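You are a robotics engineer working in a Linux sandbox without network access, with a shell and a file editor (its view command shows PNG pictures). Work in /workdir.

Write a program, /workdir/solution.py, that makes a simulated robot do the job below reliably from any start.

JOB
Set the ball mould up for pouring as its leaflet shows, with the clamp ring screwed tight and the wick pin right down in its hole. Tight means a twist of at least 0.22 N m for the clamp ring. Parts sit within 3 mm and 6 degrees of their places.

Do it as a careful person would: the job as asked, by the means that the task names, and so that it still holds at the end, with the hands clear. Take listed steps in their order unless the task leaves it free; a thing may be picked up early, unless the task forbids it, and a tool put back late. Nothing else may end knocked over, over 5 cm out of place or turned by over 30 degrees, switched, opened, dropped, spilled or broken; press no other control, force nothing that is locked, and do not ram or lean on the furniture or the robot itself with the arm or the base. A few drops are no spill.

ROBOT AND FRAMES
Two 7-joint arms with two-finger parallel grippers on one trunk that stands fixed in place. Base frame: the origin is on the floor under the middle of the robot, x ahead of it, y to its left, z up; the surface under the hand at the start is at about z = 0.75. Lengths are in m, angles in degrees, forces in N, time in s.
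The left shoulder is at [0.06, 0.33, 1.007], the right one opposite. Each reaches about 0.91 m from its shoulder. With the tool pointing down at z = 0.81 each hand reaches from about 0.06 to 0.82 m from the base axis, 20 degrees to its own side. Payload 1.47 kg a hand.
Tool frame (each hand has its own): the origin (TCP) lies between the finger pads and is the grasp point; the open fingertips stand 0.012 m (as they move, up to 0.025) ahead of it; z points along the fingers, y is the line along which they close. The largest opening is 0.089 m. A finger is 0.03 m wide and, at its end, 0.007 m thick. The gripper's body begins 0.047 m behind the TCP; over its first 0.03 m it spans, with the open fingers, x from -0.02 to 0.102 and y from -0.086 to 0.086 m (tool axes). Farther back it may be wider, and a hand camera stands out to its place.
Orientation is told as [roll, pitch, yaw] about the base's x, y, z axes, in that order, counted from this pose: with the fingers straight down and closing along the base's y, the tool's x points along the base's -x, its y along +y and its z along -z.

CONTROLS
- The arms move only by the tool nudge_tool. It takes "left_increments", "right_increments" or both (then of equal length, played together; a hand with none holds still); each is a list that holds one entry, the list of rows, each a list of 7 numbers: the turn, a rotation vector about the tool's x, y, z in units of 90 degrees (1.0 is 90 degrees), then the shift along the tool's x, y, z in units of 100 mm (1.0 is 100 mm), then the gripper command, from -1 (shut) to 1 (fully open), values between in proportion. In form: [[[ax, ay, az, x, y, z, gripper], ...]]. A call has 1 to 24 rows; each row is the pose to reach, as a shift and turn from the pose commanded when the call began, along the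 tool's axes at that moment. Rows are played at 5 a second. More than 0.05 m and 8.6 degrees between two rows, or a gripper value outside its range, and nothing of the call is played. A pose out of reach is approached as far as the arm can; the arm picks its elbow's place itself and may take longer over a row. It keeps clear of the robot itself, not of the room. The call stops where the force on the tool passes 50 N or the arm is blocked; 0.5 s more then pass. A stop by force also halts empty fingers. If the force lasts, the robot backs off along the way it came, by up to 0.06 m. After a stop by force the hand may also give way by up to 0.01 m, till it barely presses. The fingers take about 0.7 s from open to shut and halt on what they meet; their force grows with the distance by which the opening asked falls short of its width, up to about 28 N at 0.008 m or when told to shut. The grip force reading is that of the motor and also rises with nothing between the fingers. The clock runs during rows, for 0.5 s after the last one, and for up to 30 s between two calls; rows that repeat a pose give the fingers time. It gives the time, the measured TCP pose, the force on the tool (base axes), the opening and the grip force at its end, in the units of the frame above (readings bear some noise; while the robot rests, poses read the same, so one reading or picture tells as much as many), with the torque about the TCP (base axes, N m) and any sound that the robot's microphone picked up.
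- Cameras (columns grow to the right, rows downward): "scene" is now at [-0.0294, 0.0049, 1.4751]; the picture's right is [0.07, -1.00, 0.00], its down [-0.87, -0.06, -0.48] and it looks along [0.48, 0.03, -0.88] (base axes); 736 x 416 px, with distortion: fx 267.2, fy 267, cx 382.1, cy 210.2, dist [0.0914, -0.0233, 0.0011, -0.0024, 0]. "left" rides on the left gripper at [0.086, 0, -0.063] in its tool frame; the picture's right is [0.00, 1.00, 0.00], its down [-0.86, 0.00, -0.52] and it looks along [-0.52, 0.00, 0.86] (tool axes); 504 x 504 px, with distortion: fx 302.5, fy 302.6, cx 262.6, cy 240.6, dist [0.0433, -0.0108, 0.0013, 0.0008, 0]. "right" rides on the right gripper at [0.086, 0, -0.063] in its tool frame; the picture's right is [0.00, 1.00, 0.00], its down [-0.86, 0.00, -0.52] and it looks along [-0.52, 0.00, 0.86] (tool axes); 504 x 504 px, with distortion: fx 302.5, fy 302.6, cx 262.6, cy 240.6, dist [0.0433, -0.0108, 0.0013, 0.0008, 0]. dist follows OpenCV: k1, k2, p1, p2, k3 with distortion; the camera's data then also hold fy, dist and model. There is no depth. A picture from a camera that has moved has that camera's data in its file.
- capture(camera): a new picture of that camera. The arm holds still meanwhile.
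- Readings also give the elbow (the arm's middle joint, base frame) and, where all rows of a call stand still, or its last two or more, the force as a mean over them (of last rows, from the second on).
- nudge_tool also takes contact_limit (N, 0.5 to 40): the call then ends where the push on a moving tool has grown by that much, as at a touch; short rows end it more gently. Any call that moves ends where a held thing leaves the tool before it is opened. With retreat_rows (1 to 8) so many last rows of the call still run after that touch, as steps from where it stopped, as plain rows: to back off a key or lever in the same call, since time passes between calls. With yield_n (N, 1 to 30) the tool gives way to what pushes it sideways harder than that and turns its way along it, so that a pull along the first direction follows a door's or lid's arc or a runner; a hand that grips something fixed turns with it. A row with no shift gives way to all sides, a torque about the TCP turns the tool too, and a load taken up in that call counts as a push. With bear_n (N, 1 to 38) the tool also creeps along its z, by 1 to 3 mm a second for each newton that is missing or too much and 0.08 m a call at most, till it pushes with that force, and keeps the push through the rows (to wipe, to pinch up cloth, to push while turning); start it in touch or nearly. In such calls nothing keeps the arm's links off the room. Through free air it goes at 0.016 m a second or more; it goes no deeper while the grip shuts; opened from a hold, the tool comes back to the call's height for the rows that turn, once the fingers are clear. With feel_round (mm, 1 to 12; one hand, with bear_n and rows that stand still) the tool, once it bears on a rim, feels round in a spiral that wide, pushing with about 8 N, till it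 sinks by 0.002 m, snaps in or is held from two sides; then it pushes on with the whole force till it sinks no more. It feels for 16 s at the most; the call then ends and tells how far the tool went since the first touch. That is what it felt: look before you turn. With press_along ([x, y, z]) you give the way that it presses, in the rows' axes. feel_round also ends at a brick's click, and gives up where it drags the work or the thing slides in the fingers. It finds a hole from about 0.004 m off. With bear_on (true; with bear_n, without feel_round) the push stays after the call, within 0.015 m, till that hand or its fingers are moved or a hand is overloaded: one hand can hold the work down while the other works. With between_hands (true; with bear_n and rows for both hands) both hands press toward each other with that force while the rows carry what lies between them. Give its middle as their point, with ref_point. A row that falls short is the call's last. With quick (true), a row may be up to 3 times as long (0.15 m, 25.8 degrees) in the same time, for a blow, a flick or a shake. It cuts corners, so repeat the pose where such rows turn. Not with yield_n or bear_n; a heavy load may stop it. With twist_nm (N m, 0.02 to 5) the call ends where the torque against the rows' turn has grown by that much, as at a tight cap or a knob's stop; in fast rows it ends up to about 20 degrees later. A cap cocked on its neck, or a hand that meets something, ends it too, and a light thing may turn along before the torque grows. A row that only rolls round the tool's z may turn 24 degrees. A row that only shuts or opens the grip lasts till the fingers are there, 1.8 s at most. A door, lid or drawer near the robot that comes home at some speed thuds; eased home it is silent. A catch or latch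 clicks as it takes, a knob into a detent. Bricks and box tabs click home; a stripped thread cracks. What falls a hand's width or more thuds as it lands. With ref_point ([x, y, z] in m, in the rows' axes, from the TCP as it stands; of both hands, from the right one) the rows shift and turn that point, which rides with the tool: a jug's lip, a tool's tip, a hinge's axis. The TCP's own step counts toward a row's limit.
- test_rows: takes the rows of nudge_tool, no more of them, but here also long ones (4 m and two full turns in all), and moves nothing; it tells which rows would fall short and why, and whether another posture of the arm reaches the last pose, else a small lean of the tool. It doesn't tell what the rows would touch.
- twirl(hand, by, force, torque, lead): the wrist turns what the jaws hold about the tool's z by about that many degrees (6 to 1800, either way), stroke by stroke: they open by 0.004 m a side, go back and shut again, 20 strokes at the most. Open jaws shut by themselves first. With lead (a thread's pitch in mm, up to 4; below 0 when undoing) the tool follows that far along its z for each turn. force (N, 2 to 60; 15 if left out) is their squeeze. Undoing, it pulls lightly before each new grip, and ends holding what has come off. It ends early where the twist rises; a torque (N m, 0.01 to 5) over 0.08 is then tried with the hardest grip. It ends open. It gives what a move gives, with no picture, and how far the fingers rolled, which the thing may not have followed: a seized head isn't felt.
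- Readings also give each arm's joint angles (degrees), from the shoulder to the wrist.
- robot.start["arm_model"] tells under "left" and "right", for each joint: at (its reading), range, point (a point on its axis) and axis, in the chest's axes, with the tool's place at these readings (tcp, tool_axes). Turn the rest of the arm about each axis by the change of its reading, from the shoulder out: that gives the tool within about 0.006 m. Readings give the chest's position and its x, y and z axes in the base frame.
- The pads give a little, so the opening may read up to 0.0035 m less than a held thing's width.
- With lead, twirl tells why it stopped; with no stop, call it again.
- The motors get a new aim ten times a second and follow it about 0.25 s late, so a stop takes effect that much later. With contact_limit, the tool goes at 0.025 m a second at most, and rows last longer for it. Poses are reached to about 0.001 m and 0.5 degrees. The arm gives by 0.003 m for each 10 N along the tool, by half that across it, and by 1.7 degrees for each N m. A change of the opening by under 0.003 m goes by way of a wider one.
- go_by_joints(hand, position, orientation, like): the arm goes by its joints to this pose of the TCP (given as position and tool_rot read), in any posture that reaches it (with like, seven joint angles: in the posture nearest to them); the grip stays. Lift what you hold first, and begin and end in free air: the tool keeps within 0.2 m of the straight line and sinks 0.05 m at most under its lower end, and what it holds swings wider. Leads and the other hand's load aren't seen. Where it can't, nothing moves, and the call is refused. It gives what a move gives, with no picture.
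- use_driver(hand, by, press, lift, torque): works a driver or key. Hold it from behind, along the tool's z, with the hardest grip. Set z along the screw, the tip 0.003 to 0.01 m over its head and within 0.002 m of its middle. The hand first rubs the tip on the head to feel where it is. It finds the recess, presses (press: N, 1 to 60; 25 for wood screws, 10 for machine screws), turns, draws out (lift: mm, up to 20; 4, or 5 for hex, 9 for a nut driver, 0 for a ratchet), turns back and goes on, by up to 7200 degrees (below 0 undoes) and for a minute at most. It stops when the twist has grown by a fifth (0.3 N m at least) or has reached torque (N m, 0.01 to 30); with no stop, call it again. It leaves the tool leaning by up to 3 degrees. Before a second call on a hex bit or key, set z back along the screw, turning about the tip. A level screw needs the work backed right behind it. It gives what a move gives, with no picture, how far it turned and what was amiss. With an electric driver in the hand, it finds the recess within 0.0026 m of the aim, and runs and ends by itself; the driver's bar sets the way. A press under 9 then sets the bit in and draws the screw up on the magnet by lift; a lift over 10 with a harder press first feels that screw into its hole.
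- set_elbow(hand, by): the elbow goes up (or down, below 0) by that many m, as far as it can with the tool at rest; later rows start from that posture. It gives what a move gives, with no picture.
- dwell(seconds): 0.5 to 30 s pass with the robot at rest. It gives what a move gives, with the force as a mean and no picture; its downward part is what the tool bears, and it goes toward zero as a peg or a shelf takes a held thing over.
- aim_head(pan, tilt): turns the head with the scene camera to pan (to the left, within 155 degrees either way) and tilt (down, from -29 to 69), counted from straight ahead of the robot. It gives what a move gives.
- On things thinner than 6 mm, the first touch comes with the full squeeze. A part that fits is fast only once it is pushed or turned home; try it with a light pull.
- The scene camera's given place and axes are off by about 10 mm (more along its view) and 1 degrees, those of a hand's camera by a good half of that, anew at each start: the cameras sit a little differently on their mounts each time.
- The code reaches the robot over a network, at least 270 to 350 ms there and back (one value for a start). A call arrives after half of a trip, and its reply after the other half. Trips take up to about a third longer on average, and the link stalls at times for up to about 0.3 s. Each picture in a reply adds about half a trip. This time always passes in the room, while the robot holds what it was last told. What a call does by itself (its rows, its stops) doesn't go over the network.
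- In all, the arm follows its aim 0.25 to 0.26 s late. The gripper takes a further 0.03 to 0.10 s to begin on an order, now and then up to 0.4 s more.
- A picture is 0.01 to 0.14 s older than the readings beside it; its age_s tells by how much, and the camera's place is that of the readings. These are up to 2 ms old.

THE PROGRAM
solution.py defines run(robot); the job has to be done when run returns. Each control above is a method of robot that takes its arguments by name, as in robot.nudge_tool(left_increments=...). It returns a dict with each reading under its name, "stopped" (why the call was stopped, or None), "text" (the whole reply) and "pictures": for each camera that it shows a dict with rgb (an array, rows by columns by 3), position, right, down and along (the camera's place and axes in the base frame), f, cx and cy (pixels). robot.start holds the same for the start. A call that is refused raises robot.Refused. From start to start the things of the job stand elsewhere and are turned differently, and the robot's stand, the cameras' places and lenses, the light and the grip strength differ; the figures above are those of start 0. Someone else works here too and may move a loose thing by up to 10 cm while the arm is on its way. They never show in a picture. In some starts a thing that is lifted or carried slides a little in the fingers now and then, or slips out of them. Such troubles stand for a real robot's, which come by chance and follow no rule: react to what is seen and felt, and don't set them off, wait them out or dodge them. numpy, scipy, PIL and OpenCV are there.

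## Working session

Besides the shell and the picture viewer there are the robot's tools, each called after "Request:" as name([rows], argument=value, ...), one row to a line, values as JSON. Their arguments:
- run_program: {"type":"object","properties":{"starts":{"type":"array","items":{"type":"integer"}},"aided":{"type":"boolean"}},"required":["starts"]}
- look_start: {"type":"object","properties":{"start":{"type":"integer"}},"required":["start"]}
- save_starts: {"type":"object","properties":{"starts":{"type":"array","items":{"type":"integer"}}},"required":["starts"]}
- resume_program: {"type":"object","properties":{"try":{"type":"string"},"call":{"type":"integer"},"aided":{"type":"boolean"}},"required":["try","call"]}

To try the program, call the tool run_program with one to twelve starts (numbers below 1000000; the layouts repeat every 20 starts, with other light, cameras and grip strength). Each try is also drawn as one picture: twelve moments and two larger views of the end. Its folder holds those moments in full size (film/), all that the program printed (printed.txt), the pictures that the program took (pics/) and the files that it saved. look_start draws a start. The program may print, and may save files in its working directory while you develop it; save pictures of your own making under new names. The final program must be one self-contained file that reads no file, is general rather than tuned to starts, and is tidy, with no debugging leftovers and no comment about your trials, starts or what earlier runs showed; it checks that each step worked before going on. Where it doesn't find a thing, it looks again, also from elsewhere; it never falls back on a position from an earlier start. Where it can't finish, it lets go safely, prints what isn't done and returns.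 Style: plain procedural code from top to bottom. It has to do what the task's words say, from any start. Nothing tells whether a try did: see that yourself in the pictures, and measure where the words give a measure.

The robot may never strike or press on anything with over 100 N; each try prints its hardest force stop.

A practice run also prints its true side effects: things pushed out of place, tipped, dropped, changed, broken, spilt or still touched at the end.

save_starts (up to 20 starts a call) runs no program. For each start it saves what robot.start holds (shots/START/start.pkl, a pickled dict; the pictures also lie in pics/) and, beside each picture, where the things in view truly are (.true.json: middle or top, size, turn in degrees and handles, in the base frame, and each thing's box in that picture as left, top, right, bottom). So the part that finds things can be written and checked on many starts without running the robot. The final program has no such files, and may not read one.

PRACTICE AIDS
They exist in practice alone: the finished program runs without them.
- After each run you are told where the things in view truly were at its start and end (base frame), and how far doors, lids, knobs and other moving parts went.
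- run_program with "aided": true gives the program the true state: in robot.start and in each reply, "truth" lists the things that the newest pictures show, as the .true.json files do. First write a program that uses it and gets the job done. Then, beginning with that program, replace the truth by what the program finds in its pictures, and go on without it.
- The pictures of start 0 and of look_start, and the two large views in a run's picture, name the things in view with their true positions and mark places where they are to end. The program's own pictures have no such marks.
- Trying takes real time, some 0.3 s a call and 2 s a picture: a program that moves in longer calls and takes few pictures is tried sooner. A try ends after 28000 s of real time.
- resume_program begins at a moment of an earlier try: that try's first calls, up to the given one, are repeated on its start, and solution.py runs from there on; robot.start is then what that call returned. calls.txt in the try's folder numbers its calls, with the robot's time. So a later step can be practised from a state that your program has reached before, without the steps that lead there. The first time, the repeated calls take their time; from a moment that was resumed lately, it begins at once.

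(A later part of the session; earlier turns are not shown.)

Request:
run_program(starts=[2,9,6,11,12,13], aided=true)

```text
start 2: the program ran to its end; ended at 460 s after 208 calls; force stops 0; side effects: none; picture: runs/011_start2/film.png
truly, at the start (base frame, m): lower mould half middle [0.528, 0.172, 0.77], turned -151.0 degrees; upper mould half middle [0.354, 0.058, 0.774], turned -167.0 degrees; mould seal middle [0.413, 0.149, 0.77], turned 94.0 degrees; wick pin middle [0.387, -0.112, 0.807], turned 65.0 degrees; clamp ring middle [0.26, -0.146, 0.767], turned -100.0 degrees; pin block middle [0.388, -0.113, 0.767], turned -115.0 degrees; seal rest middle [0.413, 0.149, 0.761], turned 94.0 degrees; advent candle middle [0.44, 0.355, 0.808], turned 90.0 degrees; wooden star middle [0.36, 0.355, 0.808], turned -90.0 degrees; star block middle [0.4, 0.355, 0.765], turned -90.0 degrees; ball mould leaflet middle [0.711, 0.04, 0.883], turned -84.0 degrees; candle cup middle [0.31, 0.492, 0.778], turned 90.0 degrees
truly, at the end (base frame, m): lower mould half middle [0.46, 0.01, 0.793], turned -167.0 degrees; upper mould half middle [0.46, 0.01, 0.832], turned -170.0 degrees; mould seal middle [0.46, 0.01, 0.805], turned 71.0 degrees; wick pin middle [0.462, 0.009, 0.826], turned 94.0 degrees; clamp ring middle [0.46, 0.01, 0.803], turned -124.0 degrees; wooden star middle [0.36, 0.355, 0.808], turned -90.0 degrees; candle cup middle [0.31, 0.492, 0.778], turned 90.0 degrees; advent candle middle [0.44, 0.355, 0.808], turned 90.0 degrees; candle cup middle [0.31, 0.544, 0.778], turned 90.0 degrees; star block middle [0.4, 0.355, 0.765], turned -90.0 degrees; candle cup middle [0.31, 0.596, 0.778], turned 90.0 degrees; cup block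 middle [0.31, 0.57, 0.761], turned -90.0 degrees; stepped holder middle [0.47, 0.57, 0.786], turned -90.0 degrees; candle cup middle [0.31, 0.648, 0.778], turned 90.0 degrees; seal rest middle [0.413, 0.149, 0.761], turned 95.0 degrees; pin block middle [0.387, -0.113, 0.767], turned -115.0 degrees
135 #62 SEARCH seal
194 #98   REL mould seal [ 0.8 -0.4 12. ] 1 -> [-0.5 -0.3 19.2] 0 w 67.60 at [459.7  10.3 825.2] fit

start 9: the program ran to its end; ended at 474 s after 206 calls; force stops 0; side effects: none; picture: runs/011_start9/film.png
truly, at the start (base frame, m): lower mould half middle [0.351, -0.023, 0.77], turned 32.0 degrees; upper mould half middle [0.576, -0.166, 0.774], turned 137.0 degrees; mould seal middle [0.341, 0.094, 0.77], turned 101.0 degrees; wick pin middle [0.482, -0.116, 0.807], turned 126.0 degrees; clamp ring middle [0.304, -0.171, 0.767], turned 57.0 degrees; pin block middle [0.483, -0.116, 0.767], turned -54.0 degrees; seal rest middle [0.341, 0.094, 0.761], turned 101.0 degrees; wooden star middle [0.36, 0.355, 0.808], turned -90.0 degrees; advent candle middle [0.44, 0.355, 0.808], turned 90.0 degrees; ball mould leaflet middle [0.653, 0.106, 0.883], turned -94.0 degrees; star block middle [0.4, 0.355, 0.765], turned -90.0 degrees
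truly, at the end (base frame, m): lower mould half middle [0.46, 0.01, 0.793], turned 25.0 degrees; upper mould half middle [0.46, 0.01, 0.832], turned 41.0 degrees; wick pin middle [0.461, 0.01, 0.826], turned 132.0 degrees; clamp ring middle [0.46, 0.01, 0.803], turned 73.0 degrees; wooden star middle [0.36, 0.355, 0.808], turned -90.0 degrees; candle cup middle [0.31, 0.492, 0.778], turned 90.0 degrees; advent candle middle [0.44, 0.355, 0.808], turned 90.0 degrees; candle cup middle [0.31, 0.544, 0.778], turned 90.0 degrees; star block middle [0.4, 0.355, 0.765], turned -90.0 degrees; candle cup middle [0.31, 0.596, 0.778], turned 90.0 degrees; cup block middle [0.31, 0.57, 0.761], turned -90.0 degrees; stepped holder middle [0.47, 0.57, 0.786], turned -90.0 degrees; candle cup middle [0.31, 0.648, 0.778], turned 90.0 degrees; seal rest middle [0.341, 0.095, 0.761], turned 101.0 degrees
163 #84   REL mould seal [ 0.9 -0.3 11.8] 0 -> [ 1.2 -0.3 18.8] 0 w 68.20 at [461.3  10.4 824.8] fit
247 #133   REL clamp ring [-0.1 -0.  16.1] 0 -> [-1.   0.5 23.6] 1 w 58.60 at [460.9   9.7 900.6] hover_over
253 #134   see ring c[462.3   9.  877.6] tilt 1.4 moved 6.72

start 6: the program ran to its end; ended at 479 s after 209 calls; force stops 0; side effects: none; picture: runs/011_start6/film.png
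truly, at the start (base frame, m): lower mould half middle [0.513, -0.04, 0.77], turned 50.0 degrees; upper mould half middle [0.501, 0.063, 0.774], turned -129.0 degrees; mould seal middle [0.636, 0.126, 0.77], turned 66.0 degrees; wick pin middle [0.582, -0.111, 0.807], turned 25.0 degrees; clamp ring middle [0.461, -0.145, 0.767], turned -104.0 degrees; pin block middle [0.581, -0.112, 0.767], turned -155.0 degrees; seal rest middle [0.636, 0.126, 0.761], turned 66.0 degrees; dish ring middle [0.382, -0.481, 0.768], turned -115.0 degrees; ring rest middle [0.382, -0.481, 0.757], turned -135.0 degrees; warmer leg middle [0.509, -0.538, 0.81], turned 45.0 degrees
truly, at the end (base frame, m): lower mould half middle [0.651, 0.0, 0.793], turned 76.0 degrees; upper mould half middle [0.651, 0.0, 0.832], turned -128.0 degrees; wick pin middle [0.652, 0.001, 0.826], turned -65.0 degrees; clamp ring middle [0.651, 0.0, 0.803], turned -99.0 degrees; dish ring middle [0.382, -0.481, 0.768], turned -115.0 degrees; ring rest middle [0.382, -0.481, 0.757], turned -135.0 degrees; warmer leg middle [0.474, -0.573, 0.81], turned 45.0 degrees; warmer leg middle [0.509, -0.538, 0.81], turned 45.0 degrees; leg block middle [0.474, -0.573, 0.761], turned -135.0 degrees
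187 #92   REL mould seal [ 0.3 -0.3 12.1] 1 -> [ 0.4 -0.2 19.1] 0 w 67.50 at [650.4   0.1 825.1] fit
439 #189   REL wick pin [-0.  -0.3 57.1] 1 -> [-6.5  0.2 57. ] 11 w 11.40 at [661.3   9.7 981. ] hover_over
442 #190   see pin c[666.4   8.8 924.6] tilt 10.7 moved 15.45
442 #191   REL wick pin [-6.5  0.2 57. ] 11 -> [-6.6  0.3 57.5] 2 w 11.40 at [673.8  -6.8 986.8] hover_over

start 11: the program ran to its end; ended at 451 s after 204 calls; force stops 0; side effects: none; picture: runs/011_start11/film.png
truly, at the start (base frame, m): lower mould half middle [0.527, 0.046, 0.77], turned 105.0 degrees; upper mould half middle [0.354, 0.119, 0.774], turned -127.0 degrees; mould seal middle [0.506, 0.135, 0.77], turned 101.0 degrees; wick pin middle [0.426, -0.124, 0.807], turned 113.0 degrees; clamp ring middle [0.303, -0.017, 0.767], turned -55.0 degrees; advent candle middle [0.44, 0.355, 0.808], turned 90.0 degrees; wooden star middle [0.36, 0.355, 0.808], turned -90.0 degrees; seal rest middle [0.506, 0.135, 0.761], turned 101.0 degrees; star block middle [0.4, 0.355, 0.765], turned -90.0 degrees; pin block middle [0.427, -0.125, 0.767], turned -67.0 degrees; ball mould leaflet middle [0.734, 0.032, 0.883], turned -76.0 degrees; candle cup middle [0.31, 0.492, 0.778], turned 90.0 degrees; stepped holder middle [0.47, 0.57, 0.786], turned -90.0 degrees
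truly, at the end (base frame, m): lower mould half middle [0.46, 0.01, 0.793], turned 97.0 degrees; upper mould half middle [0.46, 0.01, 0.832], turned -144.0 degrees; mould seal middle [0.46, 0.01, 0.805], turned 124.0 degrees; wick pin middle [0.461, 0.01, 0.826], turned 124.0 degrees; clamp ring middle [0.46, 0.01, 0.803], turned -86.0 degrees; wooden star middle [0.36, 0.355, 0.808], turned -90.0 degrees; candle cup middle [0.31, 0.492, 0.778], turned 90.0 degrees; advent candle middle [0.44, 0.355, 0.808], turned 90.0 degrees; candle cup middle [0.31, 0.544, 0.778], turned 90.0 degrees; star block middle [0.4, 0.355, 0.765], turned -90.0 degrees; candle cup middle [0.31, 0.596, 0.778], turned 90.0 degrees; cup block middle [0.31, 0.57, 0.761], turned -90.0 degrees; stepped holder middle [0.47, 0.57, 0.786], turned -90.0 degrees; candle cup middle [0.31, 0.648, 0.778], turned 90.0 degrees; pin block middle [0.427, -0.125, 0.767], turned -67.0 degrees
177 #87   REL mould seal [ 1.3  0.1 11.2] 2 -> [ 1.5  0.2 19.1] 0 w 68.60 at [461.5  11.1 825.1] fit

start 12: the program ran to its end; ended at 453 s after 198 calls; force stops 0; side effects: none; picture: runs/011_start12/film.png
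truly, at the start (base frame, m): lower mould half middle [0.446, 0.204, 0.77], turned -84.0 degrees; upper mould half middle [0.407, 0.087, 0.774], turned -35.0 degrees; mould seal middle [0.559, 0.207, 0.77], turned 103.0 degrees; wick pin middle [0.473, -0.067, 0.807], turned 63.0 degrees; clamp ring middle [0.378, -0.049, 0.767], turned 31.0 degrees; wooden star middle [0.46, 0.405, 0.808], turned -90.0 degrees; advent candle middle [0.54, 0.405, 0.808], turned 90.0 degrees; seal rest middle [0.559, 0.207, 0.761], turned 103.0 degrees; star block middle [0.5, 0.405, 0.765], turned -90.0 degrees; pin block middle [0.473, -0.068, 0.767], turned -117.0 degrees; candle cup middle [0.41, 0.542, 0.778], turned 90.0 degrees; candle cup middle [0.41, 0.594, 0.778], turned 90.0 degrees; stepped holder middle [0.57, 0.62, 0.786], turned -90.0 degrees; ball mould leaflet middle [0.78, 0.034, 0.883], turned -80.0 degrees; cup block middle [0.41, 0.62, 0.761], turned -90.0 degrees
truly, at the end (base frame, m): upper mould half middle [0.56, 0.06, 0.832], turned -29.0 degrees; wick pin middle [0.56, 0.059, 0.826], turned 78.0 degrees; clamp ring middle [0.56, 0.06, 0.803], turned 36.0 degrees; wooden star middle [0.46, 0.405, 0.808], turned -90.0 degrees; candle cup middle [0.41, 0.542, 0.778], turned 90.0 degrees; advent candle middle [0.54, 0.405, 0.808], turned 90.0 degrees; candle cup middle [0.41, 0.594, 0.778], turned 90.0 degrees; star block middle [0.5, 0.405, 0.765], turned -90.0 degrees; cup block middle [0.41, 0.62, 0.761], turned -90.0 degrees; candle cup middle [0.41, 0.646, 0.778], turned 90.0 degrees; candle cup middle [0.41, 0.698, 0.778], turned 90.0 degrees
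180 #89   REL mould seal [ 1.1  0.3 12.4] 1 -> [ 1.1  0.3 18.4] 0 w 67.70 at [562.1  59.7 824.4] fit

start 13: the program ran to its end; ended at 447 s after 200 calls; force stops 0; side effects: none; picture: runs/011_start13/film.png
truly, at the start (base frame, m): lower mould half middle [0.499, 0.241, 0.77], turned 80.0 degrees; upper mould half middle [0.447, 0.013, 0.774], turned 78.0 degrees; mould seal middle [0.516, 0.142, 0.77], turned 58.0 degrees; wick pin middle [0.544, -0.161, 0.807], turned 112.0 degrees; clamp ring middle [0.4, -0.108, 0.767], turned -31.0 degrees; pin block middle [0.545, -0.161, 0.767], turned -68.0 degrees; wooden star middle [0.46, 0.355, 0.808], turned -90.0 degrees; advent candle middle [0.54, 0.355, 0.808], turned 90.0 degrees; star block middle [0.5, 0.355, 0.765], turned -90.0 degrees; seal rest middle [0.516, 0.142, 0.761], turned 58.0 degrees; candle cup middle [0.41, 0.492, 0.778], turned 90.0 degrees; candle cup middle [0.41, 0.544, 0.778], turned 90.0 degrees; ball mould leaflet middle [0.775, 0.107, 0.883], turned -104.0 degrees
truly, at the end (base frame, m): lower mould half middle [0.56, 0.01, 0.793], turned 18.0 degrees; upper mould half middle [0.56, 0.01, 0.832], turned 84.0 degrees; wick pin middle [0.561, 0.01, 0.826], turned 128.0 degrees; clamp ring middle [0.56, 0.01, 0.803], turned -37.0 degrees; wooden star middle [0.46, 0.355, 0.808], turned -90.0 degrees; candle cup middle [0.41, 0.492, 0.778], turned 90.0 degrees; candle cup middle [0.41, 0.544, 0.778], turned 90.0 degrees; advent candle middle [0.54, 0.355, 0.808], turned 90.0 degrees; candle cup middle [0.41, 0.596, 0.778], turned 90.0 degrees; cup block middle [0.41, 0.57, 0.761], turned -90.0 degrees; star block middle [0.5, 0.355, 0.765],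 turned -90.0 degrees; candle cup middle [0.41, 0.648, 0.778], turned 90.0 degrees; stepped holder middle [0.57, 0.57, 0.786], turned -90.0 degrees
171 #87   REL mould seal [ 0.1  0.  13.2] 0 -> [-0.7  0.2 19.4] 0 w 68.10 at [559.2   9.9 825.4] fit
```

```bash
cd /workdir; head -2 runs/011_start2/trace.txt; sed -n 3,200p runs/011_start9/trace.txt | cut -c1-200 | sed -n '12,60p'
```

```text
{'stopped': None, 'text': 'left hand would fall short: row 2, 3, 4 (row 2: the arm is stretched; short by 0.125 m and 19.0 degrees; no clear posture reaches the last pose from here)', 'left hand would fall short': 'row 2, 3, 4 (row 2: the arm is stretched; short by 0.125 m and 19.0 degrees; no clear posture reaches the last pose from here)'}
{'stopped': None, 'text': 'every row is in reach', 'every row is in reach': ''}
90 #38   settle lower c[350.8 -22.4 770.5] tilt 0.0 0.72 TRUE [351. -23. 770.] [0.75, 0.791] tilt 0
94 #40   settle lower c[351.  -22.4 770.5] tilt 0.0 0.68 TRUE [351. -23. 770.] [0.75, 0.791] tilt 0
99 #44   settle lower c[351.2 -22.1 770.5] tilt 0.0 0.56 TRUE [351. -23. 770.] [0.75, 0.791] tilt 0
111 #52   look held lower c[461.1  10.  828. ] tilt 0.2 w 49.70 21.10 TRUE [461.   9. 828.] [0.807, 0.849] tilt 0
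111 #52   see lower c[459.8   9.7 829.3] tilt 0.2 moved 1.88
119 #58    nudge_tool  right [461.8  10.5 818.4] [0.1, 0.3, 10.3] F [0.4, -0.4, 0.0] T [-0.03, 0.03, 0.04] w 49.70 21.00 | stopped in row 8 (right hand): the force on the tool changed by as much as wa
132 #65   inspect lower c[460.2  10.6 794.6] tilt 0.3 h 23.52 0.77 TRUE [461.  10. 794.] [0.773, 0.814] tilt 0
132 #65   done TRUE [461.  10. 794.] [0.773, 0.814] tilt 0
132 #65 FIT seal
132 #65   grasp right [ 0.   0.  26.3]
138 #68   settle seal c[341.2  94.3 770.5] tilt 0.0 0.79 TRUE [341.  94. 770.] [0.768, 0.773] tilt 0
142 #70   settle seal c[341.2  94.6 770.5] tilt 0.0 0.64 TRUE [341.  94. 770.] [0.768, 0.773] tilt 0
144 #72   settle seal c[341.2  94.5 770.5] tilt 0.0 0.59 TRUE [341.  94. 770.] [0.768, 0.773] tilt 0
154 #77   look held seal c[459.7  10.5 829. ] tilt 0.3 w 49.90 20.00 TRUE [460.  10. 830.] [0.827, 0.833] tilt 1
154 #77   see seal c[459.   10.9 831.3] tilt 0.5 moved 2.47
161 #83    nudge_tool  right [461.   10.4 824.8] [0.5, 0.6, 10.3] F [0.1, 0.4, 0.2] T [0.02, -0.02, -0.04] w 49.90 19.70 | stopped in row 4 (right hand): the force on the tool changed by as much as wa
163 #84   REL mould seal [ 0.9 -0.3 11.8] 0 -> [ 1.2 -0.3 18.8] 0 w 68.20 at [461.3  10.4 824.8] fit
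174 #90   inspect seal c[459.5  10.6 806.8] tilt 1.2 h 53.75 0.78 TRUE [460.  10. 806.] [0.803, 0.808] tilt 0
174 #90   done TRUE [460.  10. 806.] [0.803, 0.808] tilt 0
174 #90 FIT upper
174 #90   grasp left [ 0.   0.  86.1]
186 #94   settle upper c[ 577.2 -166.4  774. ] tilt 0.0 0.87 TRUE [ 576. -166.  774.] [0.75, 0.798] tilt 0
190 #96   settle upper c[ 577.2 -166.3  774. ] tilt 0.0 0.91 TRUE [ 576. -166.  774.] [0.75, 0.798] tilt 0
194 #99   settle upper c[ 577.3 -166.4  774. ] tilt 0.0 0.87 TRUE [ 576. -166.  774.] [0.75, 0.798] tilt 0
206 #106   look held upper c[462.4  10.  849.6] tilt 0.0 w 29.20 20.00 TRUE [462.  10. 849.] [0.825, 0.874] tilt 0
206 #106   see upper c[462.3   9.7 849.7] tilt 0.0 moved 0.34
211 #110    nudge_tool  left [460.6   9.3 861.4] [0.2, 0.0, -8.7] F [0.1, -1.4, 0.4] T [-0.01, -0.01, -0.03] w 29.20 20.70 | stopped in row 5 (left hand): the force on the tool changed by as much as w
224 #117   inspect upper c[461.4   9.1 832.1] tilt 0.2 h 58.12 0.87 TRUE [460.   9. 832.] [0.808, 0.856] tilt 0
224 #117   done TRUE [460.   9. 832.] [0.808, 0.856] tilt 0
224 #117 FIT ring
224 #117   grasp left [  0.    0.  -34.1]
230 #120   settle ring c[ 304.9 -171.3  767.5] tilt 0.0 0.79 TRUE [ 304. -171.  767.] [0.75, 0.785] tilt 0
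235 #123   settle ring c[ 304.5 -171.2  767.5] tilt 0.0 0.60 TRUE [ 304. -171.  767.] [0.75, 0.785] tilt 0
239 #126   settle ring c[ 304.5 -171.3  767.5] tilt 0.0 0.42 TRUE [ 304. -171.  767.] [0.75, 0.785] tilt 0
247 #133   REL clamp ring [-0.1 -0.  16.1] 0 -> [-1.   0.5 23.6] 1 w 58.60 at [460.9   9.7 900.6] hover_over
253 #134   look held ring c[462.    9.4 884.2] tilt 0.2 w 58.60 21.10 TRUE [462.   9. 877.] [0.859, 0.895] tilt 1
253 #134   see ring c[462.3   9.  877.6] tilt 1.4 moved 6.72
257 #136   look held ring c[460.4  10.6 885.7] tilt 0.1 w 58.60 20.50 TRUE [459.  11. 885.] [0.867, 0.903] tilt 1
257 #136   see ring c[460.1  10.7 885.6] tilt 0.1 moved 0.33
266 #142    nudge_tool  left [460.9  10.1 847.5] [-0.1, 1.1, -8.4] F [-1.0, -0.5, 0.0] T [0.03, -0.03, 0.02] w 58.60 21.10 | stopped in row 6 (left hand): the force on the tool changed by as much as w
273 #145   look held ring c[460.7  10.9 883.9] tilt 0.2 w 58.60 20.60 TRUE [460.  11. 884.] [0.865, 0.902] tilt 2
273 #145   see ring c[460.6  10.9 883.6] tilt 1.4 moved 0.62
280 #149    nudge_tool  left [460.5  10.2 856.4] [0.2, -0.2, -8.8] F [-0.1, 0.2, -0.6] T [0.03, 0.0, 0.0] w 58.60 20.90 | stopped in row 3 (left hand): the force on the tool changed by as much as was 
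282 #150    nudge_tool feel left [459.6  10.2 833. ] [0.1, -0.4, -8.9] F [-0.1, -0.1, 0.6] T [0.0, 0.03, 0.04] w 58.60 20.70 | stopped in row 4 (left hand): it sank and bears again, or is held from tw
296 #157   inspect ring c[461.1   9.8 809.3] tilt 0.1 h 41.79 0.79 TRUE [460.  10. 809.] [0.792, 0.827] tilt 0
309 #164    twirl  left [459.5  10.4 825.3] [0.0, -0.1, -9.3] F [0.0, 0.9, -0.6] T [0.0, 0.0, 0.03] w 73.10 0.20 | None [('fingers rolled', 900.0), ('strokes', 6)]
369 #165    twirl  left [460.1  10.  823.3] [-0.1, -0.2, 154.6] F [0.6, 0.2, -0.7] T [0.04, 0.01, -0.01] w 73.80 0.00 | the twist at the wrist rose to the torque asked for [('fingers rolled', 174.0), 
417 #173   inspect ring c[461.   10.  803.2] tilt 0.2 h 35.70 0.74 TRUE [460.  10. 803.] [0.786, 0.821] tilt 0
417 #173   done TRUE [460.  10. 803.] [0.786, 0.821] tilt 0
```

Request:
run_program(starts=[14,15,16,17,18,19,20,21,23,24,25,30], aided=true)

```text
start 14: the program ran to its end; ended at 686 s after 213 calls; force stops 0; side effects: none; picture: runs/012_start14/film.png
truly, at the start (base frame, m): lower mould half middle [0.589, 0.121, 0.77], turned -118.0 degrees; upper mould half middle [0.434, -0.154, 0.774], turned 125.0 degrees; mould seal middle [0.439, 0.093, 0.77], turned 60.0 degrees; wick pin middle [0.522, -0.152, 0.807], turned 78.0 degrees; clamp ring middle [0.453, -0.252, 0.767], turned -93.0 degrees; pin block middle [0.523, -0.153, 0.767], turned -102.0 degrees; seal rest middle [0.439, 0.093, 0.761], turned 60.0 degrees; wooden star middle [0.41, 0.305, 0.808], turned -90.0 degrees; advent candle middle [0.49, 0.305, 0.808], turned 90.0 degrees; star block middle [0.45, 0.305, 0.765], turned -90.0 degrees
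truly, at the end (base frame, m): lower mould half middle [0.511, -0.04, 0.793], turned -146.0 degrees; upper mould half middle [0.51, -0.039, 0.832], turned 122.0 degrees; mould seal middle [0.51, -0.04, 0.805], turned 27.0 degrees; wick pin middle [0.512, -0.039, 0.826], turned 88.0 degrees; clamp ring middle [0.51, -0.04, 0.803], turned -102.0 degrees; wooden star middle [0.41, 0.305, 0.808], turned -90.0 degrees; candle cup middle [0.36, 0.442, 0.778], turned 90.0 degrees; candle cup middle [0.36, 0.494, 0.778], turned 90.0 degrees; candle cup middle [0.36, 0.546, 0.778], turned 90.0 degrees; cup block middle [0.36, 0.52, 0.761], turned -90.0 degrees; advent candle middle [0.49, 0.305, 0.808], turned 90.0 degrees; star block middle [0.45, 0.305, 0.765], turned -90.0 degrees; candle cup middle [0.36, 0.598, 0.778], turned 90.0 degrees; stepped holder middle [0.52, 0.52, 0.786], turned -90.0 degrees
247 #92   REL mould seal [ 0.1  0.5 12.3] 1 -> [-0.3  0.6 19.3] 0 w 67.70 at [509.4 -40.5 825.3] fit

start 15: the simulator could not run this start; take another

start 16: the simulator could not run this start; take another

start 17: the simulator could not run this start; take another

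start 18: the program ran to its end; ended at 731 s after 228 calls; force stops 0; side effects: none; picture: runs/012_start18/film.png
truly, at the start (base frame, m): lower mould half middle [0.346, 0.094, 0.77], turned -135.0 degrees; upper mould half middle [0.388, 0.201, 0.774], turned 139.0 degrees; mould seal middle [0.396, -0.002, 0.77], turned 118.0 degrees; wick pin middle [0.424, -0.1, 0.807], turned 119.0 degrees; clamp ring middle [0.411, -0.236, 0.767], turned 61.0 degrees; wooden star middle [0.41, 0.305, 0.808], turned -90.0 degrees; advent candle middle [0.49, 0.305, 0.808], turned 90.0 degrees; star block middle [0.45, 0.305, 0.765], turned -90.0 degrees; seal rest middle [0.396, -0.002, 0.761], turned 118.0 degrees; dish ring middle [0.66, -0.57, 0.768], turned -70.0 degrees; warmer leg middle [0.79, -0.52, 0.81], turned 90.0 degrees; pin block middle [0.425, -0.1, 0.767], turned -61.0 degrees; ring rest middle [0.66, -0.57, 0.757], turned -90.0 degrees; candle cup middle [0.36, 0.442, 0.778], turned 90.0 degrees; warmer leg middle [0.79, -0.57, 0.81], turned 90.0 degrees; ball mould leaflet middle [0.759, 0.029, 0.883], turned -85.0 degrees
truly, at the end (base frame, m): lower mould half middle [0.51, -0.041, 0.794], turned 99.0 degrees; upper mould half middle [0.618, -0.029, 0.77], turned 93.0 degrees; mould seal middle [0.509, -0.041, 0.806], turned 68.0 degrees; wick pin middle [0.424, -0.1, 0.807], turned 119.0 degrees; clamp ring middle [0.411, -0.236, 0.767], turned 61.0 degrees; candle cup middle [0.36, 0.442, 0.778], turned 90.0 degrees; wooden star middle [0.41, 0.305, 0.808], turned -90.0 degrees; candle cup middle [0.36, 0.494, 0.778], turned 90.0 degrees; candle cup middle [0.36, 0.546, 0.778], turned 90.0 degrees; cup block middle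 [0.36, 0.52, 0.761], turned -90.0 degrees; advent candle middle [0.49, 0.305, 0.808], turned 90.0 degrees; candle cup middle [0.36, 0.598, 0.778], turned 90.0 degrees; star block middle [0.45, 0.305, 0.765], turned -90.0 degrees; stepped holder middle [0.52, 0.52, 0.786], turned -90.0 degrees; advent candle middle [0.395, 0.735, 0.808], turned 90.0 degrees
111 #46 PICK FAILED lower
111 #46 SEARCH lower
308 #108   REL mould seal [ 1.1  0.  12.1] 0 -> [ 1.  -0.  18.9] 0 w 67.80 at [510.2 -41.1 824.9] fit
404 #129   REL upper mould half [ 0.6  0.2 28.2] 0 -> [ 0.7 -3.8 27.6] 8 w 28.30 at [508.4 -39.1 879.6] hover_over
432 #139   see upper c[503.7 -40.3 830.2] tilt 13.8 moved 19.05
432 #140   REL upper mould half [ 0.9 -3.7 28.1] 8 -> [ 1.4 -3.7 28.4] 15 w 28.30 at [528.8 -40.  896.3] hover_over
439 #141   see upper c[508.1 -40.3 829.3] tilt 3.3 moved 21.17
446 #143   see upper c[503.1 -38.8 836.5] tilt 21.0 moved 12.31
446 #144   REL upper mould half [ 1.1 -3.6 28.5] 18 -> [ 1.7 -3.9 28. ] 32 w 28.30 at [557.9 -38.2 914. ] hover_over
461 #150   REL upper mould half [ 1.6 -3.6 28. ] 33 -> [ 7.1 -2.9 26.8] 51 w 28.30 at [562.4 -35.9 837.7] fit
470 #151   REL upper mould half [ 7.1 -2.9 26.8] 51 -> [-85.6  -5.1  20.7] 106 w 46.40 at [562.4 -35.8 837.7] fit
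490 #157   inspect NONE TRUE [620. -39. 771.] [0.738, 0.804] tilt 106
490 #157 SEARCH upper
575 #181 PICK FAILED upper
575 #181 SEARCH upper
641 #202 PICK FAILED upper
641 #202 SEARCH upper
724 #224 PICK FAILED upper
Not finished: the upper mould half could not be fitted

start 19: the program ran to its end; ended at 723 s after 220 calls; force stops 0; side effects: none; picture: runs/012_start19/film.png
truly, at the start (base frame, m): lower mould half middle [0.713, 0.18, 0.77], turned -47.0 degrees; upper mould half middle [0.43, 0.073, 0.774], turned -145.0 degrees; mould seal middle [0.595, 0.271, 0.77], turned 107.0 degrees; wick pin middle [0.599, 0.0, 0.807], turned 51.0 degrees; clamp ring middle [0.414, -0.089, 0.767], turned 89.0 degrees; pin block middle [0.599, -0.001, 0.767], turned -129.0 degrees; seal rest middle [0.595, 0.271, 0.761], turned 107.0 degrees; wooden star middle [0.51, 0.455, 0.808], turned -90.0 degrees; advent candle middle [0.59, 0.455, 0.808], turned 90.0 degrees; star block middle [0.55, 0.455, 0.765], turned -90.0 degrees
truly, at the end (base frame, m): upper mould half middle [0.61, 0.11, 0.832], turned -132.0 degrees; wick pin middle [0.609, 0.11, 0.826], turned 56.0 degrees; clamp ring middle [0.61, 0.11, 0.803], turned 89.0 degrees; wooden star middle [0.51, 0.455, 0.808], turned -90.0 degrees; candle cup middle [0.46, 0.592, 0.778], turned 90.0 degrees; star block middle [0.55, 0.455, 0.765], turned -90.0 degrees; advent candle middle [0.59, 0.455, 0.808], turned 90.0 degrees; candle cup middle [0.46, 0.644, 0.778], turned 90.0 degrees
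222 #86   REL mould seal [ 0.8 -0.  12.1] 1 -> [ 0.4 -0.7 19.1] 0 w 68.30 at [609.4 111.7 825.1] fit
625 #183   see pin c[637.5  60.2 917.5] tilt 9.6 moved 14.58
625 #184   REL wick pin [ 0.5 -0.7 58.4] 0 -> [ 0.6  0.1 58.7] 10 w 12.20 at [620.1 167.  973.7] hover_over
632 #185   see pin c[618.  165.7 908.3] tilt 1.6 moved 8.23
646 #191   REL wick pin [ 0.7 -0.4 58.3] 11 -> [ 3.1 -0.4 58.5] 15 w 11.50 at [612.7 110.7 927.8] lower_in
656 #195   in funnel False
665 #198   see pin c[598.3 164.6 919.7] tilt 25.3 moved 39.75
665 #199   REL wick pin [ 3.7 -0.4 57.7] 16 -> [ 4.4 -0.1 58.4] 10 w 11.50 at [624.3  55.1 982.6] hover_over
671 #200   see pin c[635.5  56.9 924.3] tilt 8.3 moved 12.83
671 #201   REL wick pin [ 4.4 -0.1 58.4] 10 -> [ 3.6 -0.3 58.1] 2 w 11.50 at [629.9  57.7 977.1] hover_over

start 20: the program ran to its end; ended at 710 s after 217 calls; force stops 0; side effects: none; picture: runs/012_start20/film.png
truly, at the start (base frame, m): lower mould half middle [0.351, 0.107, 0.77], turned 159.0 degrees; upper mould half middle [0.269, -0.016, 0.774], turned -138.0 degrees; mould seal middle [0.456, 0.119, 0.77], turned 80.0 degrees; wick pin middle [0.377, -0.073, 0.807], turned 112.0 degrees; clamp ring middle [0.359, -0.183, 0.767], turned -33.0 degrees; pin block middle [0.378, -0.074, 0.767], turned -68.0 degrees; seal rest middle [0.456, 0.119, 0.761], turned 80.0 degrees; wooden star middle [0.36, 0.355, 0.808], turned -90.0 degrees; advent candle middle [0.44, 0.355, 0.808], turned 90.0 degrees; ball mould leaflet middle [0.655, 0.098, 0.883], turned -84.0 degrees; star block middle [0.4, 0.355, 0.765], turned -90.0 degrees
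truly, at the end (base frame, m): lower mould half middle [0.459, 0.01, 0.794], turned 103.0 degrees; upper mould half middle [0.29, -0.05, 0.774], turned -141.0 degrees; mould seal middle [0.459, 0.01, 0.806], turned 100.0 degrees; wick pin middle [0.458, 0.01, 0.826], turned 115.0 degrees; clamp ring middle [0.46, 0.01, 0.803], turned -78.0 degrees; wooden star middle [0.36, 0.355, 0.808], turned -90.0 degrees; candle cup middle [0.31, 0.492, 0.778], turned 90.0 degrees; advent candle middle [0.44, 0.355, 0.808], turned 90.0 degrees; candle cup middle [0.31, 0.544, 0.778], turned 90.0 degrees; star block middle [0.4, 0.355, 0.765], turned -90.0 degrees; candle cup middle [0.31, 0.596, 0.778], turned 90.0 degrees; cup block middle [0.31, 0.57, 0.761], turned -90.0 degrees; stepped holder middle [0.47, 0.57, 0.786], turned -90.0 degrees; candle cup middle [0.31, 0.648, 0.778], turned 90.0 degrees
173 #81   see seal c[458.   10.4 833.1] tilt 1.8 moved 4.75
255 #99   see seal c[461.1   9.8 826. ] tilt 8.3 moved 3.18
255 #100   REL mould seal [ 0.2 -0.4 11.4] 9 -> [-0.2  0.1 11.4] 2 w 50.30 at [458.8  11.9 839.3] hover_over
298 #109   REL mould seal [ 0.2  0.2 11.3] 2 -> [ 1.1  0.4 18.2] 0 w 67.70 at [458.9  11.2 824.2] fit
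400 #133   REL upper mould half [ 0.4  0.1 29.2] 0 -> [ 37.4 -28.1 123.8] 0 w 17.70 at [313.3 -10.  898. ] hover_over
404 #133 LOWER_IN FAILED upper 17.70
653 #197   see pin c[416.8 -77.8 911.6] tilt 1.9 moved 4.20

start 21: the program ran to its end; ended at 464 s after 169 calls; force stops 0; side effects: none; picture: runs/012_start21/film.png
truly, at the start (base frame, m): lower mould half middle [0.352, 0.097, 0.77], turned 75.0 degrees; upper mould half middle [0.443, -0.013, 0.774], turned -118.0 degrees; mould seal middle [0.587, 0.074, 0.77], turned 117.0 degrees; wick pin middle [0.6, -0.192, 0.807], turned 77.0 degrees; clamp ring middle [0.415, -0.143, 0.767], turned 167.0 degrees; wooden star middle [0.46, 0.305, 0.808], turned -90.0 degrees; advent candle middle [0.54, 0.305, 0.808], turned 90.0 degrees; star block middle [0.5, 0.305, 0.765], turned -90.0 degrees; seal rest middle [0.587, 0.074, 0.761], turned 117.0 degrees; candle cup middle [0.41, 0.442, 0.778], turned 90.0 degrees; pin block middle [0.601, -0.193, 0.767], turned -103.0 degrees; candle cup middle [0.41, 0.494, 0.778], turned 90.0 degrees; ball mould leaflet middle [0.79, 0.001, 0.883], turned -78.0 degrees; stepped holder middle [0.57, 0.52, 0.786], turned -90.0 degrees; cup block middle [0.41, 0.52, 0.761], turned -90.0 degrees
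truly, at the end (base frame, m): lower mould half middle [0.56, -0.04, 0.794], turned 49.0 degrees; upper mould half middle [0.443, -0.013, 0.774], turned -118.0 degrees; mould seal middle [0.587, 0.074, 0.77], turned 117.0 degrees; wick pin middle [0.6, -0.192, 0.807], turned 77.0 degrees; clamp ring middle [0.415, -0.143, 0.767], turned 167.0 degrees; candle cup middle [0.41, 0.442, 0.778], turned 90.0 degrees; wooden star middle [0.46, 0.305, 0.808], turned -90.0 degrees; candle cup middle [0.41, 0.494, 0.778], turned 90.0 degrees; candle cup middle [0.41, 0.546, 0.778], turned 90.0 degrees; cup block middle [0.41, 0.52, 0.761], turned -90.0 degrees; candle cup middle [0.41, 0.598, 0.778], turned 90.0 degrees; advent candle middle [0.54, 0.305, 0.808], turned 90.0 degrees; star block middle [0.5, 0.305, 0.765], turned -90.0 degrees; stepped holder middle [0.57, 0.52, 0.786], turned -90.0 degrees
231 #84 PICK FAILED seal
231 #84 SEARCH seal
345 #111 PICK FAILED seal
345 #111 SEARCH seal
399 #138 PICK FAILED seal
399 #138 SEARCH seal
456 #165 PICK FAILED seal
Not finished: the seal could not be fitted

start 23: the program ran to its end; ended at 676 s after 198 calls; force stops 0; side effects: none; picture: runs/012_start23/film.png
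truly, at the start (base frame, m): lower mould half middle [0.306, -0.096, 0.77], turned -101.0 degrees; upper mould half middle [0.281, 0.143, 0.774], turned 159.0 degrees; mould seal middle [0.383, 0.286, 0.77], turned 76.0 degrees; wick pin middle [0.481, -0.032, 0.807], turned 88.0 degrees; clamp ring middle [0.362, 0.1, 0.767], turned -90.0 degrees; wooden star middle [0.36, 0.455, 0.808], turned -90.0 degrees; advent candle middle [0.44, 0.455, 0.808], turned 90.0 degrees; seal rest middle [0.383, 0.286, 0.761], turned 76.0 degrees; star block middle [0.4, 0.455, 0.765], turned -90.0 degrees; pin block middle [0.482, -0.033, 0.767], turned -92.0 degrees; candle cup middle [0.31, 0.592, 0.778], turned 90.0 degrees; ball mould leaflet middle [0.671, 0.072, 0.883], turned -94.0 degrees; stepped holder middle [0.47, 0.67, 0.786], turned -90.0 degrees; candle cup middle [0.31, 0.644, 0.778], turned 90.0 degrees; cup block middle [0.31, 0.67, 0.761], turned -90.0 degrees; candle cup middle [0.31, 0.696, 0.778], turned 90.0 degrees
truly, at the end (base frame, m): upper mould half middle [0.459, 0.11, 0.832], turned 161.0 degrees; mould seal middle [0.46, 0.11, 0.805], turned 63.0 degrees; wick pin middle [0.461, 0.111, 0.826], turned 95.0 degrees; clamp ring middle [0.46, 0.11, 0.803], turned -110.0 degrees; wooden star middle [0.36, 0.455, 0.808], turned -90.0 degrees; advent candle middle [0.44, 0.455, 0.808], turned 90.0 degrees; star block middle [0.4, 0.455, 0.765], turned -90.0 degrees; seal rest middle [0.383, 0.286, 0.761], turned 76.0 degrees; candle cup middle [0.31, 0.592, 0.778], turned 90.0 degrees; candle cup middle [0.31, 0.644, 0.778], turned 90.0 degrees; cup block middle [0.31, 0.67, 0.761], turned -90.0 degrees; candle cup middle [0.31, 0.696, 0.778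], turned 90.0 degrees; stepped holder middle [0.47, 0.67, 0.786], turned -90.0 degrees
240 #85   REL mould seal [ 0.1 -0.6 12.6] 0 -> [-0.9 -1.  19.7] 0 w 68.30 at [459.9 110.7 825.7] fit

start 24: the simulator could not run this start; take another

start 25: the program did not end by itself; ended at 159 s after 77 calls; force stops 0; side effects: none; picture: runs/012_start25/film.png
truly, at the start (base frame, m): lower mould half middle [0.431, 0.151, 0.77], turned -128.0 degrees; upper mould half middle [0.425, -0.277, 0.774], turned -106.0 degrees; mould seal middle [0.559, 0.111, 0.77], turned 106.0 degrees; wick pin middle [0.548, -0.139, 0.807], turned 94.0 degrees; clamp ring middle [0.361, -0.016, 0.767], turned 108.0 degrees; wooden star middle [0.46, 0.305, 0.808], turned -90.0 degrees; seal rest middle [0.559, 0.111, 0.761], turned 106.0 degrees; advent candle middle [0.54, 0.305, 0.808], turned 90.0 degrees; star block middle [0.5, 0.305, 0.765], turned -90.0 degrees; pin block middle [0.548, -0.14, 0.767], turned -86.0 degrees; ball mould leaflet middle [0.779, 0.053, 0.883], turned -104.0 degrees; candle cup middle [0.41, 0.442, 0.778], turned 90.0 degrees; candle cup middle [0.41, 0.494, 0.778], turned 90.0 degrees
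truly, at the end (base frame, m): lower mould half middle [0.561, -0.04, 0.794], turned -169.0 degrees; upper mould half middle [0.425, -0.277, 0.774], turned -106.0 degrees; mould seal middle [0.559, 0.111, 0.77], turned 106.0 degrees; wick pin middle [0.548, -0.139, 0.807], turned 94.0 degrees; clamp ring middle [0.361, -0.016, 0.767], turned 108.0 degrees; pin block middle [0.548, -0.14, 0.767], turned -86.0 degrees; seal rest middle [0.559, 0.111, 0.761], turned 106.0 degrees; ball mould leaflet middle [0.779, 0.053, 0.883], turned -104.0 degrees; advent candle middle [0.54, 0.305, 0.808], turned 90.0 degrees; star block middle [0.5, 0.305, 0.765], turned -90.0 degrees; wooden star middle [0.46, 0.305, 0.808], turned -90.0 degrees
102 #41 PICK FAILED lower
102 #41 SEARCH lower

start 30: the program ran to its end; ended at 739 s after 233 calls; force stops 0; side effects: none; picture: runs/012_start30/film.png
truly, at the start (base frame, m): lower mould half middle [0.449, 0.045, 0.77], turned -173.0 degrees; upper mould half middle [0.492, -0.049, 0.774], turned 113.0 degrees; mould seal middle [0.711, 0.058, 0.77], turned 28.0 degrees; wick pin middle [0.416, -0.141, 0.807], turned 71.0 degrees; clamp ring middle [0.315, -0.063, 0.767], turned -125.0 degrees; pin block middle [0.416, -0.142, 0.767], turned -109.0 degrees; wooden star middle [0.753, 0.244, 0.808], turned -135.0 degrees; seal rest middle [0.711, 0.058, 0.761], turned 28.0 degrees; advent candle middle [0.81, 0.187, 0.808], turned 45.0 degrees; star block middle [0.781, 0.216, 0.765], turned -135.0 degrees
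truly, at the end (base frame, m): upper mould half middle [0.58, -0.07, 0.832], turned 137.0 degrees; wick pin middle [0.581, -0.071, 0.826], turned 91.0 degrees; clamp ring middle [0.58, -0.071, 0.803], turned -125.0 degrees; dish ring middle [0.311, -0.552, 0.768], turned -115.0 degrees; ring rest middle [0.311, -0.552, 0.757], turned -135.0 degrees; warmer leg middle [0.438, -0.608, 0.81], turned 45.0 degrees; warmer leg middle [0.403, -0.643, 0.81], turned 45.0 degrees; leg block middle [0.403, -0.643, 0.761], turned -135.0 degrees; pin block middle [0.417, -0.14, 0.767], turned -108.0 degrees
231 #92   REL mould seal [ 0.2  0.4 12.5] 0 -> [-1.1  1.  19.4] 0 w 67.60 at [578.7 -71.9 825.4] fit
```

```bash
cd /workdir; cat runs/012_start25/printed.txt | tail -5; ls runs/012_start25; echo; sed -n '20,42p' runs/012_start21/trace.txt | cut -c1-190; echo; sed -n '20,52p' runs/012_start20/trace.txt | cut -c1-190
```

```text
102 #41 PICK FAILED lower
102 #41 SEARCH lower
calls.txt
film
film.png
pics
printed.txt
solution.py

185 #63   inspect lower c[560.3 -39.3 793.9] tilt 0.9 h 23.28 0.75 TRUE [560. -40. 794.] [0.773, 0.814] tilt 0
185 #63   done TRUE [560. -40. 794.] [0.773, 0.814] tilt 0
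185 #63 FIT seal
185 #63   grasp right [  0.    0.  -62.5]
193 #66   settle seal c[587.4  74.6 770.5] tilt 0.0 0.77 TRUE [587.  74. 770.] [0.768, 0.773] tilt 0
203 #71   settle seal c[587.6  74.6 770.5] tilt 0.0 0.77 TRUE [587.  74. 770.] [0.768, 0.773] tilt 0
212 #76   settle seal c[587.5  74.9 770.5] tilt 0.0 0.72 TRUE [587.  74. 770.] [0.768, 0.773] tilt 0
231 #84 PICK FAILED seal
231 #84 SEARCH seal
241 #90   find seal c[587.6  74.5 770.5] tilt 0.0 0.73 TRUE [587.  74. 770.] [0.768, 0.773] tilt 0
241 #90   grasp right [0.  0.  7.5]
250 #93   settle seal c[587.7  74.5 770.5] tilt 0.0 0.73 TRUE [587.  74. 770.] [0.768, 0.773] tilt 0
262 #98   settle seal c[587.8  74.8 770.5] tilt 0.0 0.75 TRUE [587.  74. 770.] [0.768, 0.773] tilt 0
274 #103   settle seal c[587.3  74.5 770.5] tilt 0.0 0.77 TRUE [587.  74. 770.] [0.768, 0.773] tilt 0
345 #111 PICK FAILED seal
345 #111 SEARCH seal
354 #117   find seal c[587.5  74.5 770.5] tilt 0.0 0.75 TRUE [587.  74. 770.] [0.768, 0.773] tilt 0
354 #117   grasp right [0.  0.  7.5]
362 #120   settle seal c[587.6  74.3 770.5] tilt 0.0 0.77 TRUE [587.  74. 770.] [0.768, 0.773] tilt 0
371 #125   settle seal c[587.5  74.4 770.5] tilt 0.0 0.77 TRUE [587.  74. 770.] [0.768, 0.773] tilt 0
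380 #130   settle seal c[587.3  74.4 770.5] tilt 0.0 0.78 TRUE [587.  74. 770.] [0.768, 0.773] tilt 0
399 #138 PICK FAILED seal
399 #138 SEARCH seal

140 #64   inspect lower c[460.1  10.7 794.3] tilt 0.5 h 23.39 0.80 TRUE [460.  11. 794.] [0.773, 0.814] tilt 0
140 #64   done TRUE [460.  11. 794.] [0.773, 0.814] tilt 0
140 #64 FIT seal
140 #64   grasp right [  0.    0.  -51.3]
144 #67   settle seal c[455.7 118.6 770.5] tilt 0.0 0.79 TRUE [456. 119. 770.] [0.768, 0.773] tilt 0
152 #72   settle seal c[455.5 118.6 770.5] tilt 0.0 0.84 TRUE [456. 119. 770.] [0.768, 0.773] tilt 0
154 #74   settle seal c[455.4 118.5 770.5] tilt 0.0 0.78 TRUE [456. 119. 770.] [0.768, 0.773] tilt 0
173 #81   look held seal c[459.2   9.7 828.5] tilt 0.1 w 50.70 26.40 TRUE [460.  10. 830.] [0.825, 0.835] tilt 3
173 #81   see seal c[458.   10.4 833.1] tilt 1.8 moved 4.75
179 #83   look held seal c[460.9  10.3 829.6] tilt 0.2 w 50.70 26.60 TRUE [462.  10. 827.] [0.822, 0.831] tilt 4
179 #83   see seal c[460.8  10.3 829.6] tilt 0.2 moved 0.12
187 #86    nudge_tool  right [461.6   9.7 825.5] [0.1, 2.1, -39.9] F [0.3, -0.2, 1.5] T [0.01, 0.03, -0.01] w 50.70 27.10 | stopped in row 3 (right hand): the force on the tool changed by as
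224 #89   look held seal c[460.6  10.4 828.6] tilt 0.1 w 50.70 26.40 TRUE [462.  10. 826.] [0.82, 0.831] tilt 5
224 #89   see seal c[461.  10. 829.] tilt 0.1 moved 0.67
238 #95    nudge_tool  right [461.9  10.3 827.6] [0.2, 1.7, -39.6] F [-0.3, -1.1, 0.5] T [0.0, 0.04, -0.03] w 50.70 26.70 | stopped in row 2 (right hand): the force on the tool changed by as
240 #96    nudge_tool feel right [460.7   7.  825.1] [1.5, 2.0, -39.0] F [1.0, -0.8, 0.9] T [-0.06, 0.04, 0.03] w 50.30 25.90 | stopped in row 4 (right hand): it sank and bears again, or is 
255 #99   look held seal c[460.   10.2 829.1] tilt 0.1 w 50.30 26.20 TRUE [461.  11. 826.] [0.818, 0.834] tilt 9
255 #99   see seal c[461.1   9.8 826. ] tilt 8.3 moved 3.18
255 #100   REL mould seal [ 0.2 -0.4 11.4] 9 -> [-0.2  0.1 11.4] 2 w 50.30 at [458.8  11.9 839.3] hover_over
262 #101   look held seal c[459.5  10.8 828. ] tilt 0.1 w 50.30 26.20 TRUE [460.  11. 828.] [0.824, 0.832] tilt 2
262 #101   see seal c[459.5  10.8 828.2] tilt 0.1 moved 0.13
277 #107    nudge_tool  right [459.4  11.4 826.2] [0.3, -6.3, -39.6] F [0.1, 0.9, 1.6] T [0.0, 0.05, 0.01] w 50.30 26.10 | stopped in row 4 (right hand): the force on the tool changed by as 
280 #108    nudge_tool feel right [458.9  11.5 824.2] [0.4, -6.8, -36.0] F [-3.5, -3.2, 9.9] T [0.09, -0.05, 0.0] w 50.30 27.00 | None []
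298 #109   REL mould seal [ 0.2  0.2 11.3] 2 -> [ 1.1  0.4 18.2] 0 w 67.70 at [458.9  11.2 824.2] fit
358 #115   inspect seal c[459.4  10.6 806.6] tilt 0.6 h 53.71 0.80 TRUE [460.  11. 806.] [0.803, 0.808] tilt 0
358 #115   done TRUE [460.  11. 806.] [0.803, 0.808] tilt 0
358 #115 FIT upper
358 #115   grasp right [ 0.   0.  26.4]
367 #118   settle upper c[269.2 -15.6 774. ] tilt 0.0 0.89 TRUE [269. -16. 774.] [0.75, 0.798] tilt 0
378 #123   settle upper c[269.1 -15.7 774. ] tilt 0.0 0.89 TRUE [269. -16. 774.] [0.75, 0.798] tilt 0
390 #128   settle upper c[269.5 -15.7 774. ] tilt 0.0 0.78 TRUE [269. -16. 774.] [0.75, 0.798] tilt 0
400 #133   REL upper mould half [ 0.4  0.1 29.2] 0 -> [ 37.4 -28.1 123.8] 0 w 17.70 at [313.3 -10.  898. ] hover_over
400 #133    nudge_tool  right [313.3 -10.  898. ] [0.1, -0.2, 22.8] F [-0.1, -1.2, -0.3] T [0.05, 0.02, 0.0] w 17.70 0.00 | stopped in row 9 (right hand): the held thing left the tool []
```

```bash
cd /workdir; sed -n '66,86p' runs/012_start21/calls.txt | cut -c1-260; sed -n '53,75p' runs/012_start20/trace.txt | cut -c1-190; free -m; nproc
```

```text
66 190.6 s nudge_tool
67 193.2 s nudge_tool
68 194.6 s capture
69 197.1 s nudge_tool
70 199.0 s nudge_tool
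71 200.8 s nudge_tool
72 202.7 s nudge_tool
73 203.9 s capture
74 206.4 s nudge_tool
75 208.4 s nudge_tool
76 210.2 s nudge_tool
77 212.0 s nudge_tool
78 213.1 s capture
79 215.5 s nudge_tool
80 217.4 s nudge_tool
81 219.3 s nudge_tool
82 221.1 s nudge_tool
83 223.7 s nudge_tool
84 226.4 s nudge_tool
85 228.3 s nudge_tool
86 231.2 s nudge_tool
404 #133 LOWER_IN FAILED upper 17.70
422 #140   inspect upper c[459.3  10.5 821.1] tilt 0.9 h 46.75 0.37 TRUE [290. -50. 774.] [0.75, 0.798] tilt 0
422 #140   done TRUE [290. -50. 774.] [0.75, 0.798] tilt 0
422 #140 FIT ring
422 #140   grasp right [ 0.   0.  26.3]
431 #143   settle ring c[ 358.7 -182.9  767.5] tilt 0.0 0.89 TRUE [ 359. -183.  767.] [0.75, 0.785] tilt 0
437 #145   settle ring c[ 358.5 -183.   767.5] tilt 0.0 0.67 TRUE [ 359. -183.  767.] [0.75, 0.785] tilt 0
448 #150   settle ring c[ 359.1 -182.9  767.5] tilt 0.0 0.37 TRUE [ 359. -183.  767.] [0.75, 0.785] tilt 0
470 #158   look held ring c[458.4  10.1 885.7] tilt 0.0 w 59.20 27.80 TRUE [458.  11. 886.] [0.868, 0.904] tilt 0
470 #158   see ring c[457.8  11.  886.9] tilt 0.4 moved 1.49
488 #164    nudge_tool  right [461.1   9.8 826.5] [-0.2, 0.9, -19.6] F [-0.3, -0.4, 0.0] T [0.02, -0.03, -0.05] w 59.20 27.30 | stopped in row 9 (right hand): the force on the tool changed b
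510 #171   inspect ring c[459.8  10.1 809.8] tilt 0.3 h 41.97 0.87 TRUE [460.  10. 809.] [0.792, 0.827] tilt 0
531 #177    twirl  right [459.6  10.  824.7] [0.1, 0.0, -120.6] F [-0.4, -0.5, 0.4] T [-0.01, 0.0, 0.02] w 74.10 0.10 | the twist at the wrist rose to the torque asked for [('fingers rolled'
622 #185   inspect ring c[459.8  10.2 803.7] tilt 0.2 h 35.86 0.84 TRUE [460.  10. 803.] [0.786, 0.821] tilt 0
622 #185   done TRUE [460.  10. 803.] [0.786, 0.821] tilt 0
622 #185 FIT pin
622 #185   grasp right [0. 0. 9.]
631 #188   settle pin c[376.8 -73.4 807. ] tilt 1.4 0.89 TRUE [377. -73. 807.] [0.758, 0.856] tilt 1
636 #190   settle pin c[376.7 -73.3 807. ] tilt 1.5 0.93 TRUE [377. -73. 807.] [0.758, 0.856] tilt 1
641 #192   settle pin c[377.2 -73.3 807. ] tilt 1.5 0.91 TRUE [377. -73. 807.] [0.758, 0.856] tilt 1
653 #197   look held pin c[416.4 -78.6 915.4] tilt 0.5 w 11.70 27.60 TRUE [416. -78. 914.] [0.865, 0.963] tilt 1
653 #197   see pin c[416.8 -77.8 911.6] tilt 1.9 moved 4.20
657 #199   look held pin c[414.3 -79.9 918.3] tilt 0.1 w 11.70 28.30 TRUE [414. -80. 921.] [0.872, 0.97] tilt 1
               total        used        free      shared  buff/cache   available
Mem:            3987         357        3279          13         572        3630
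Swap:              0           0           0
2
```

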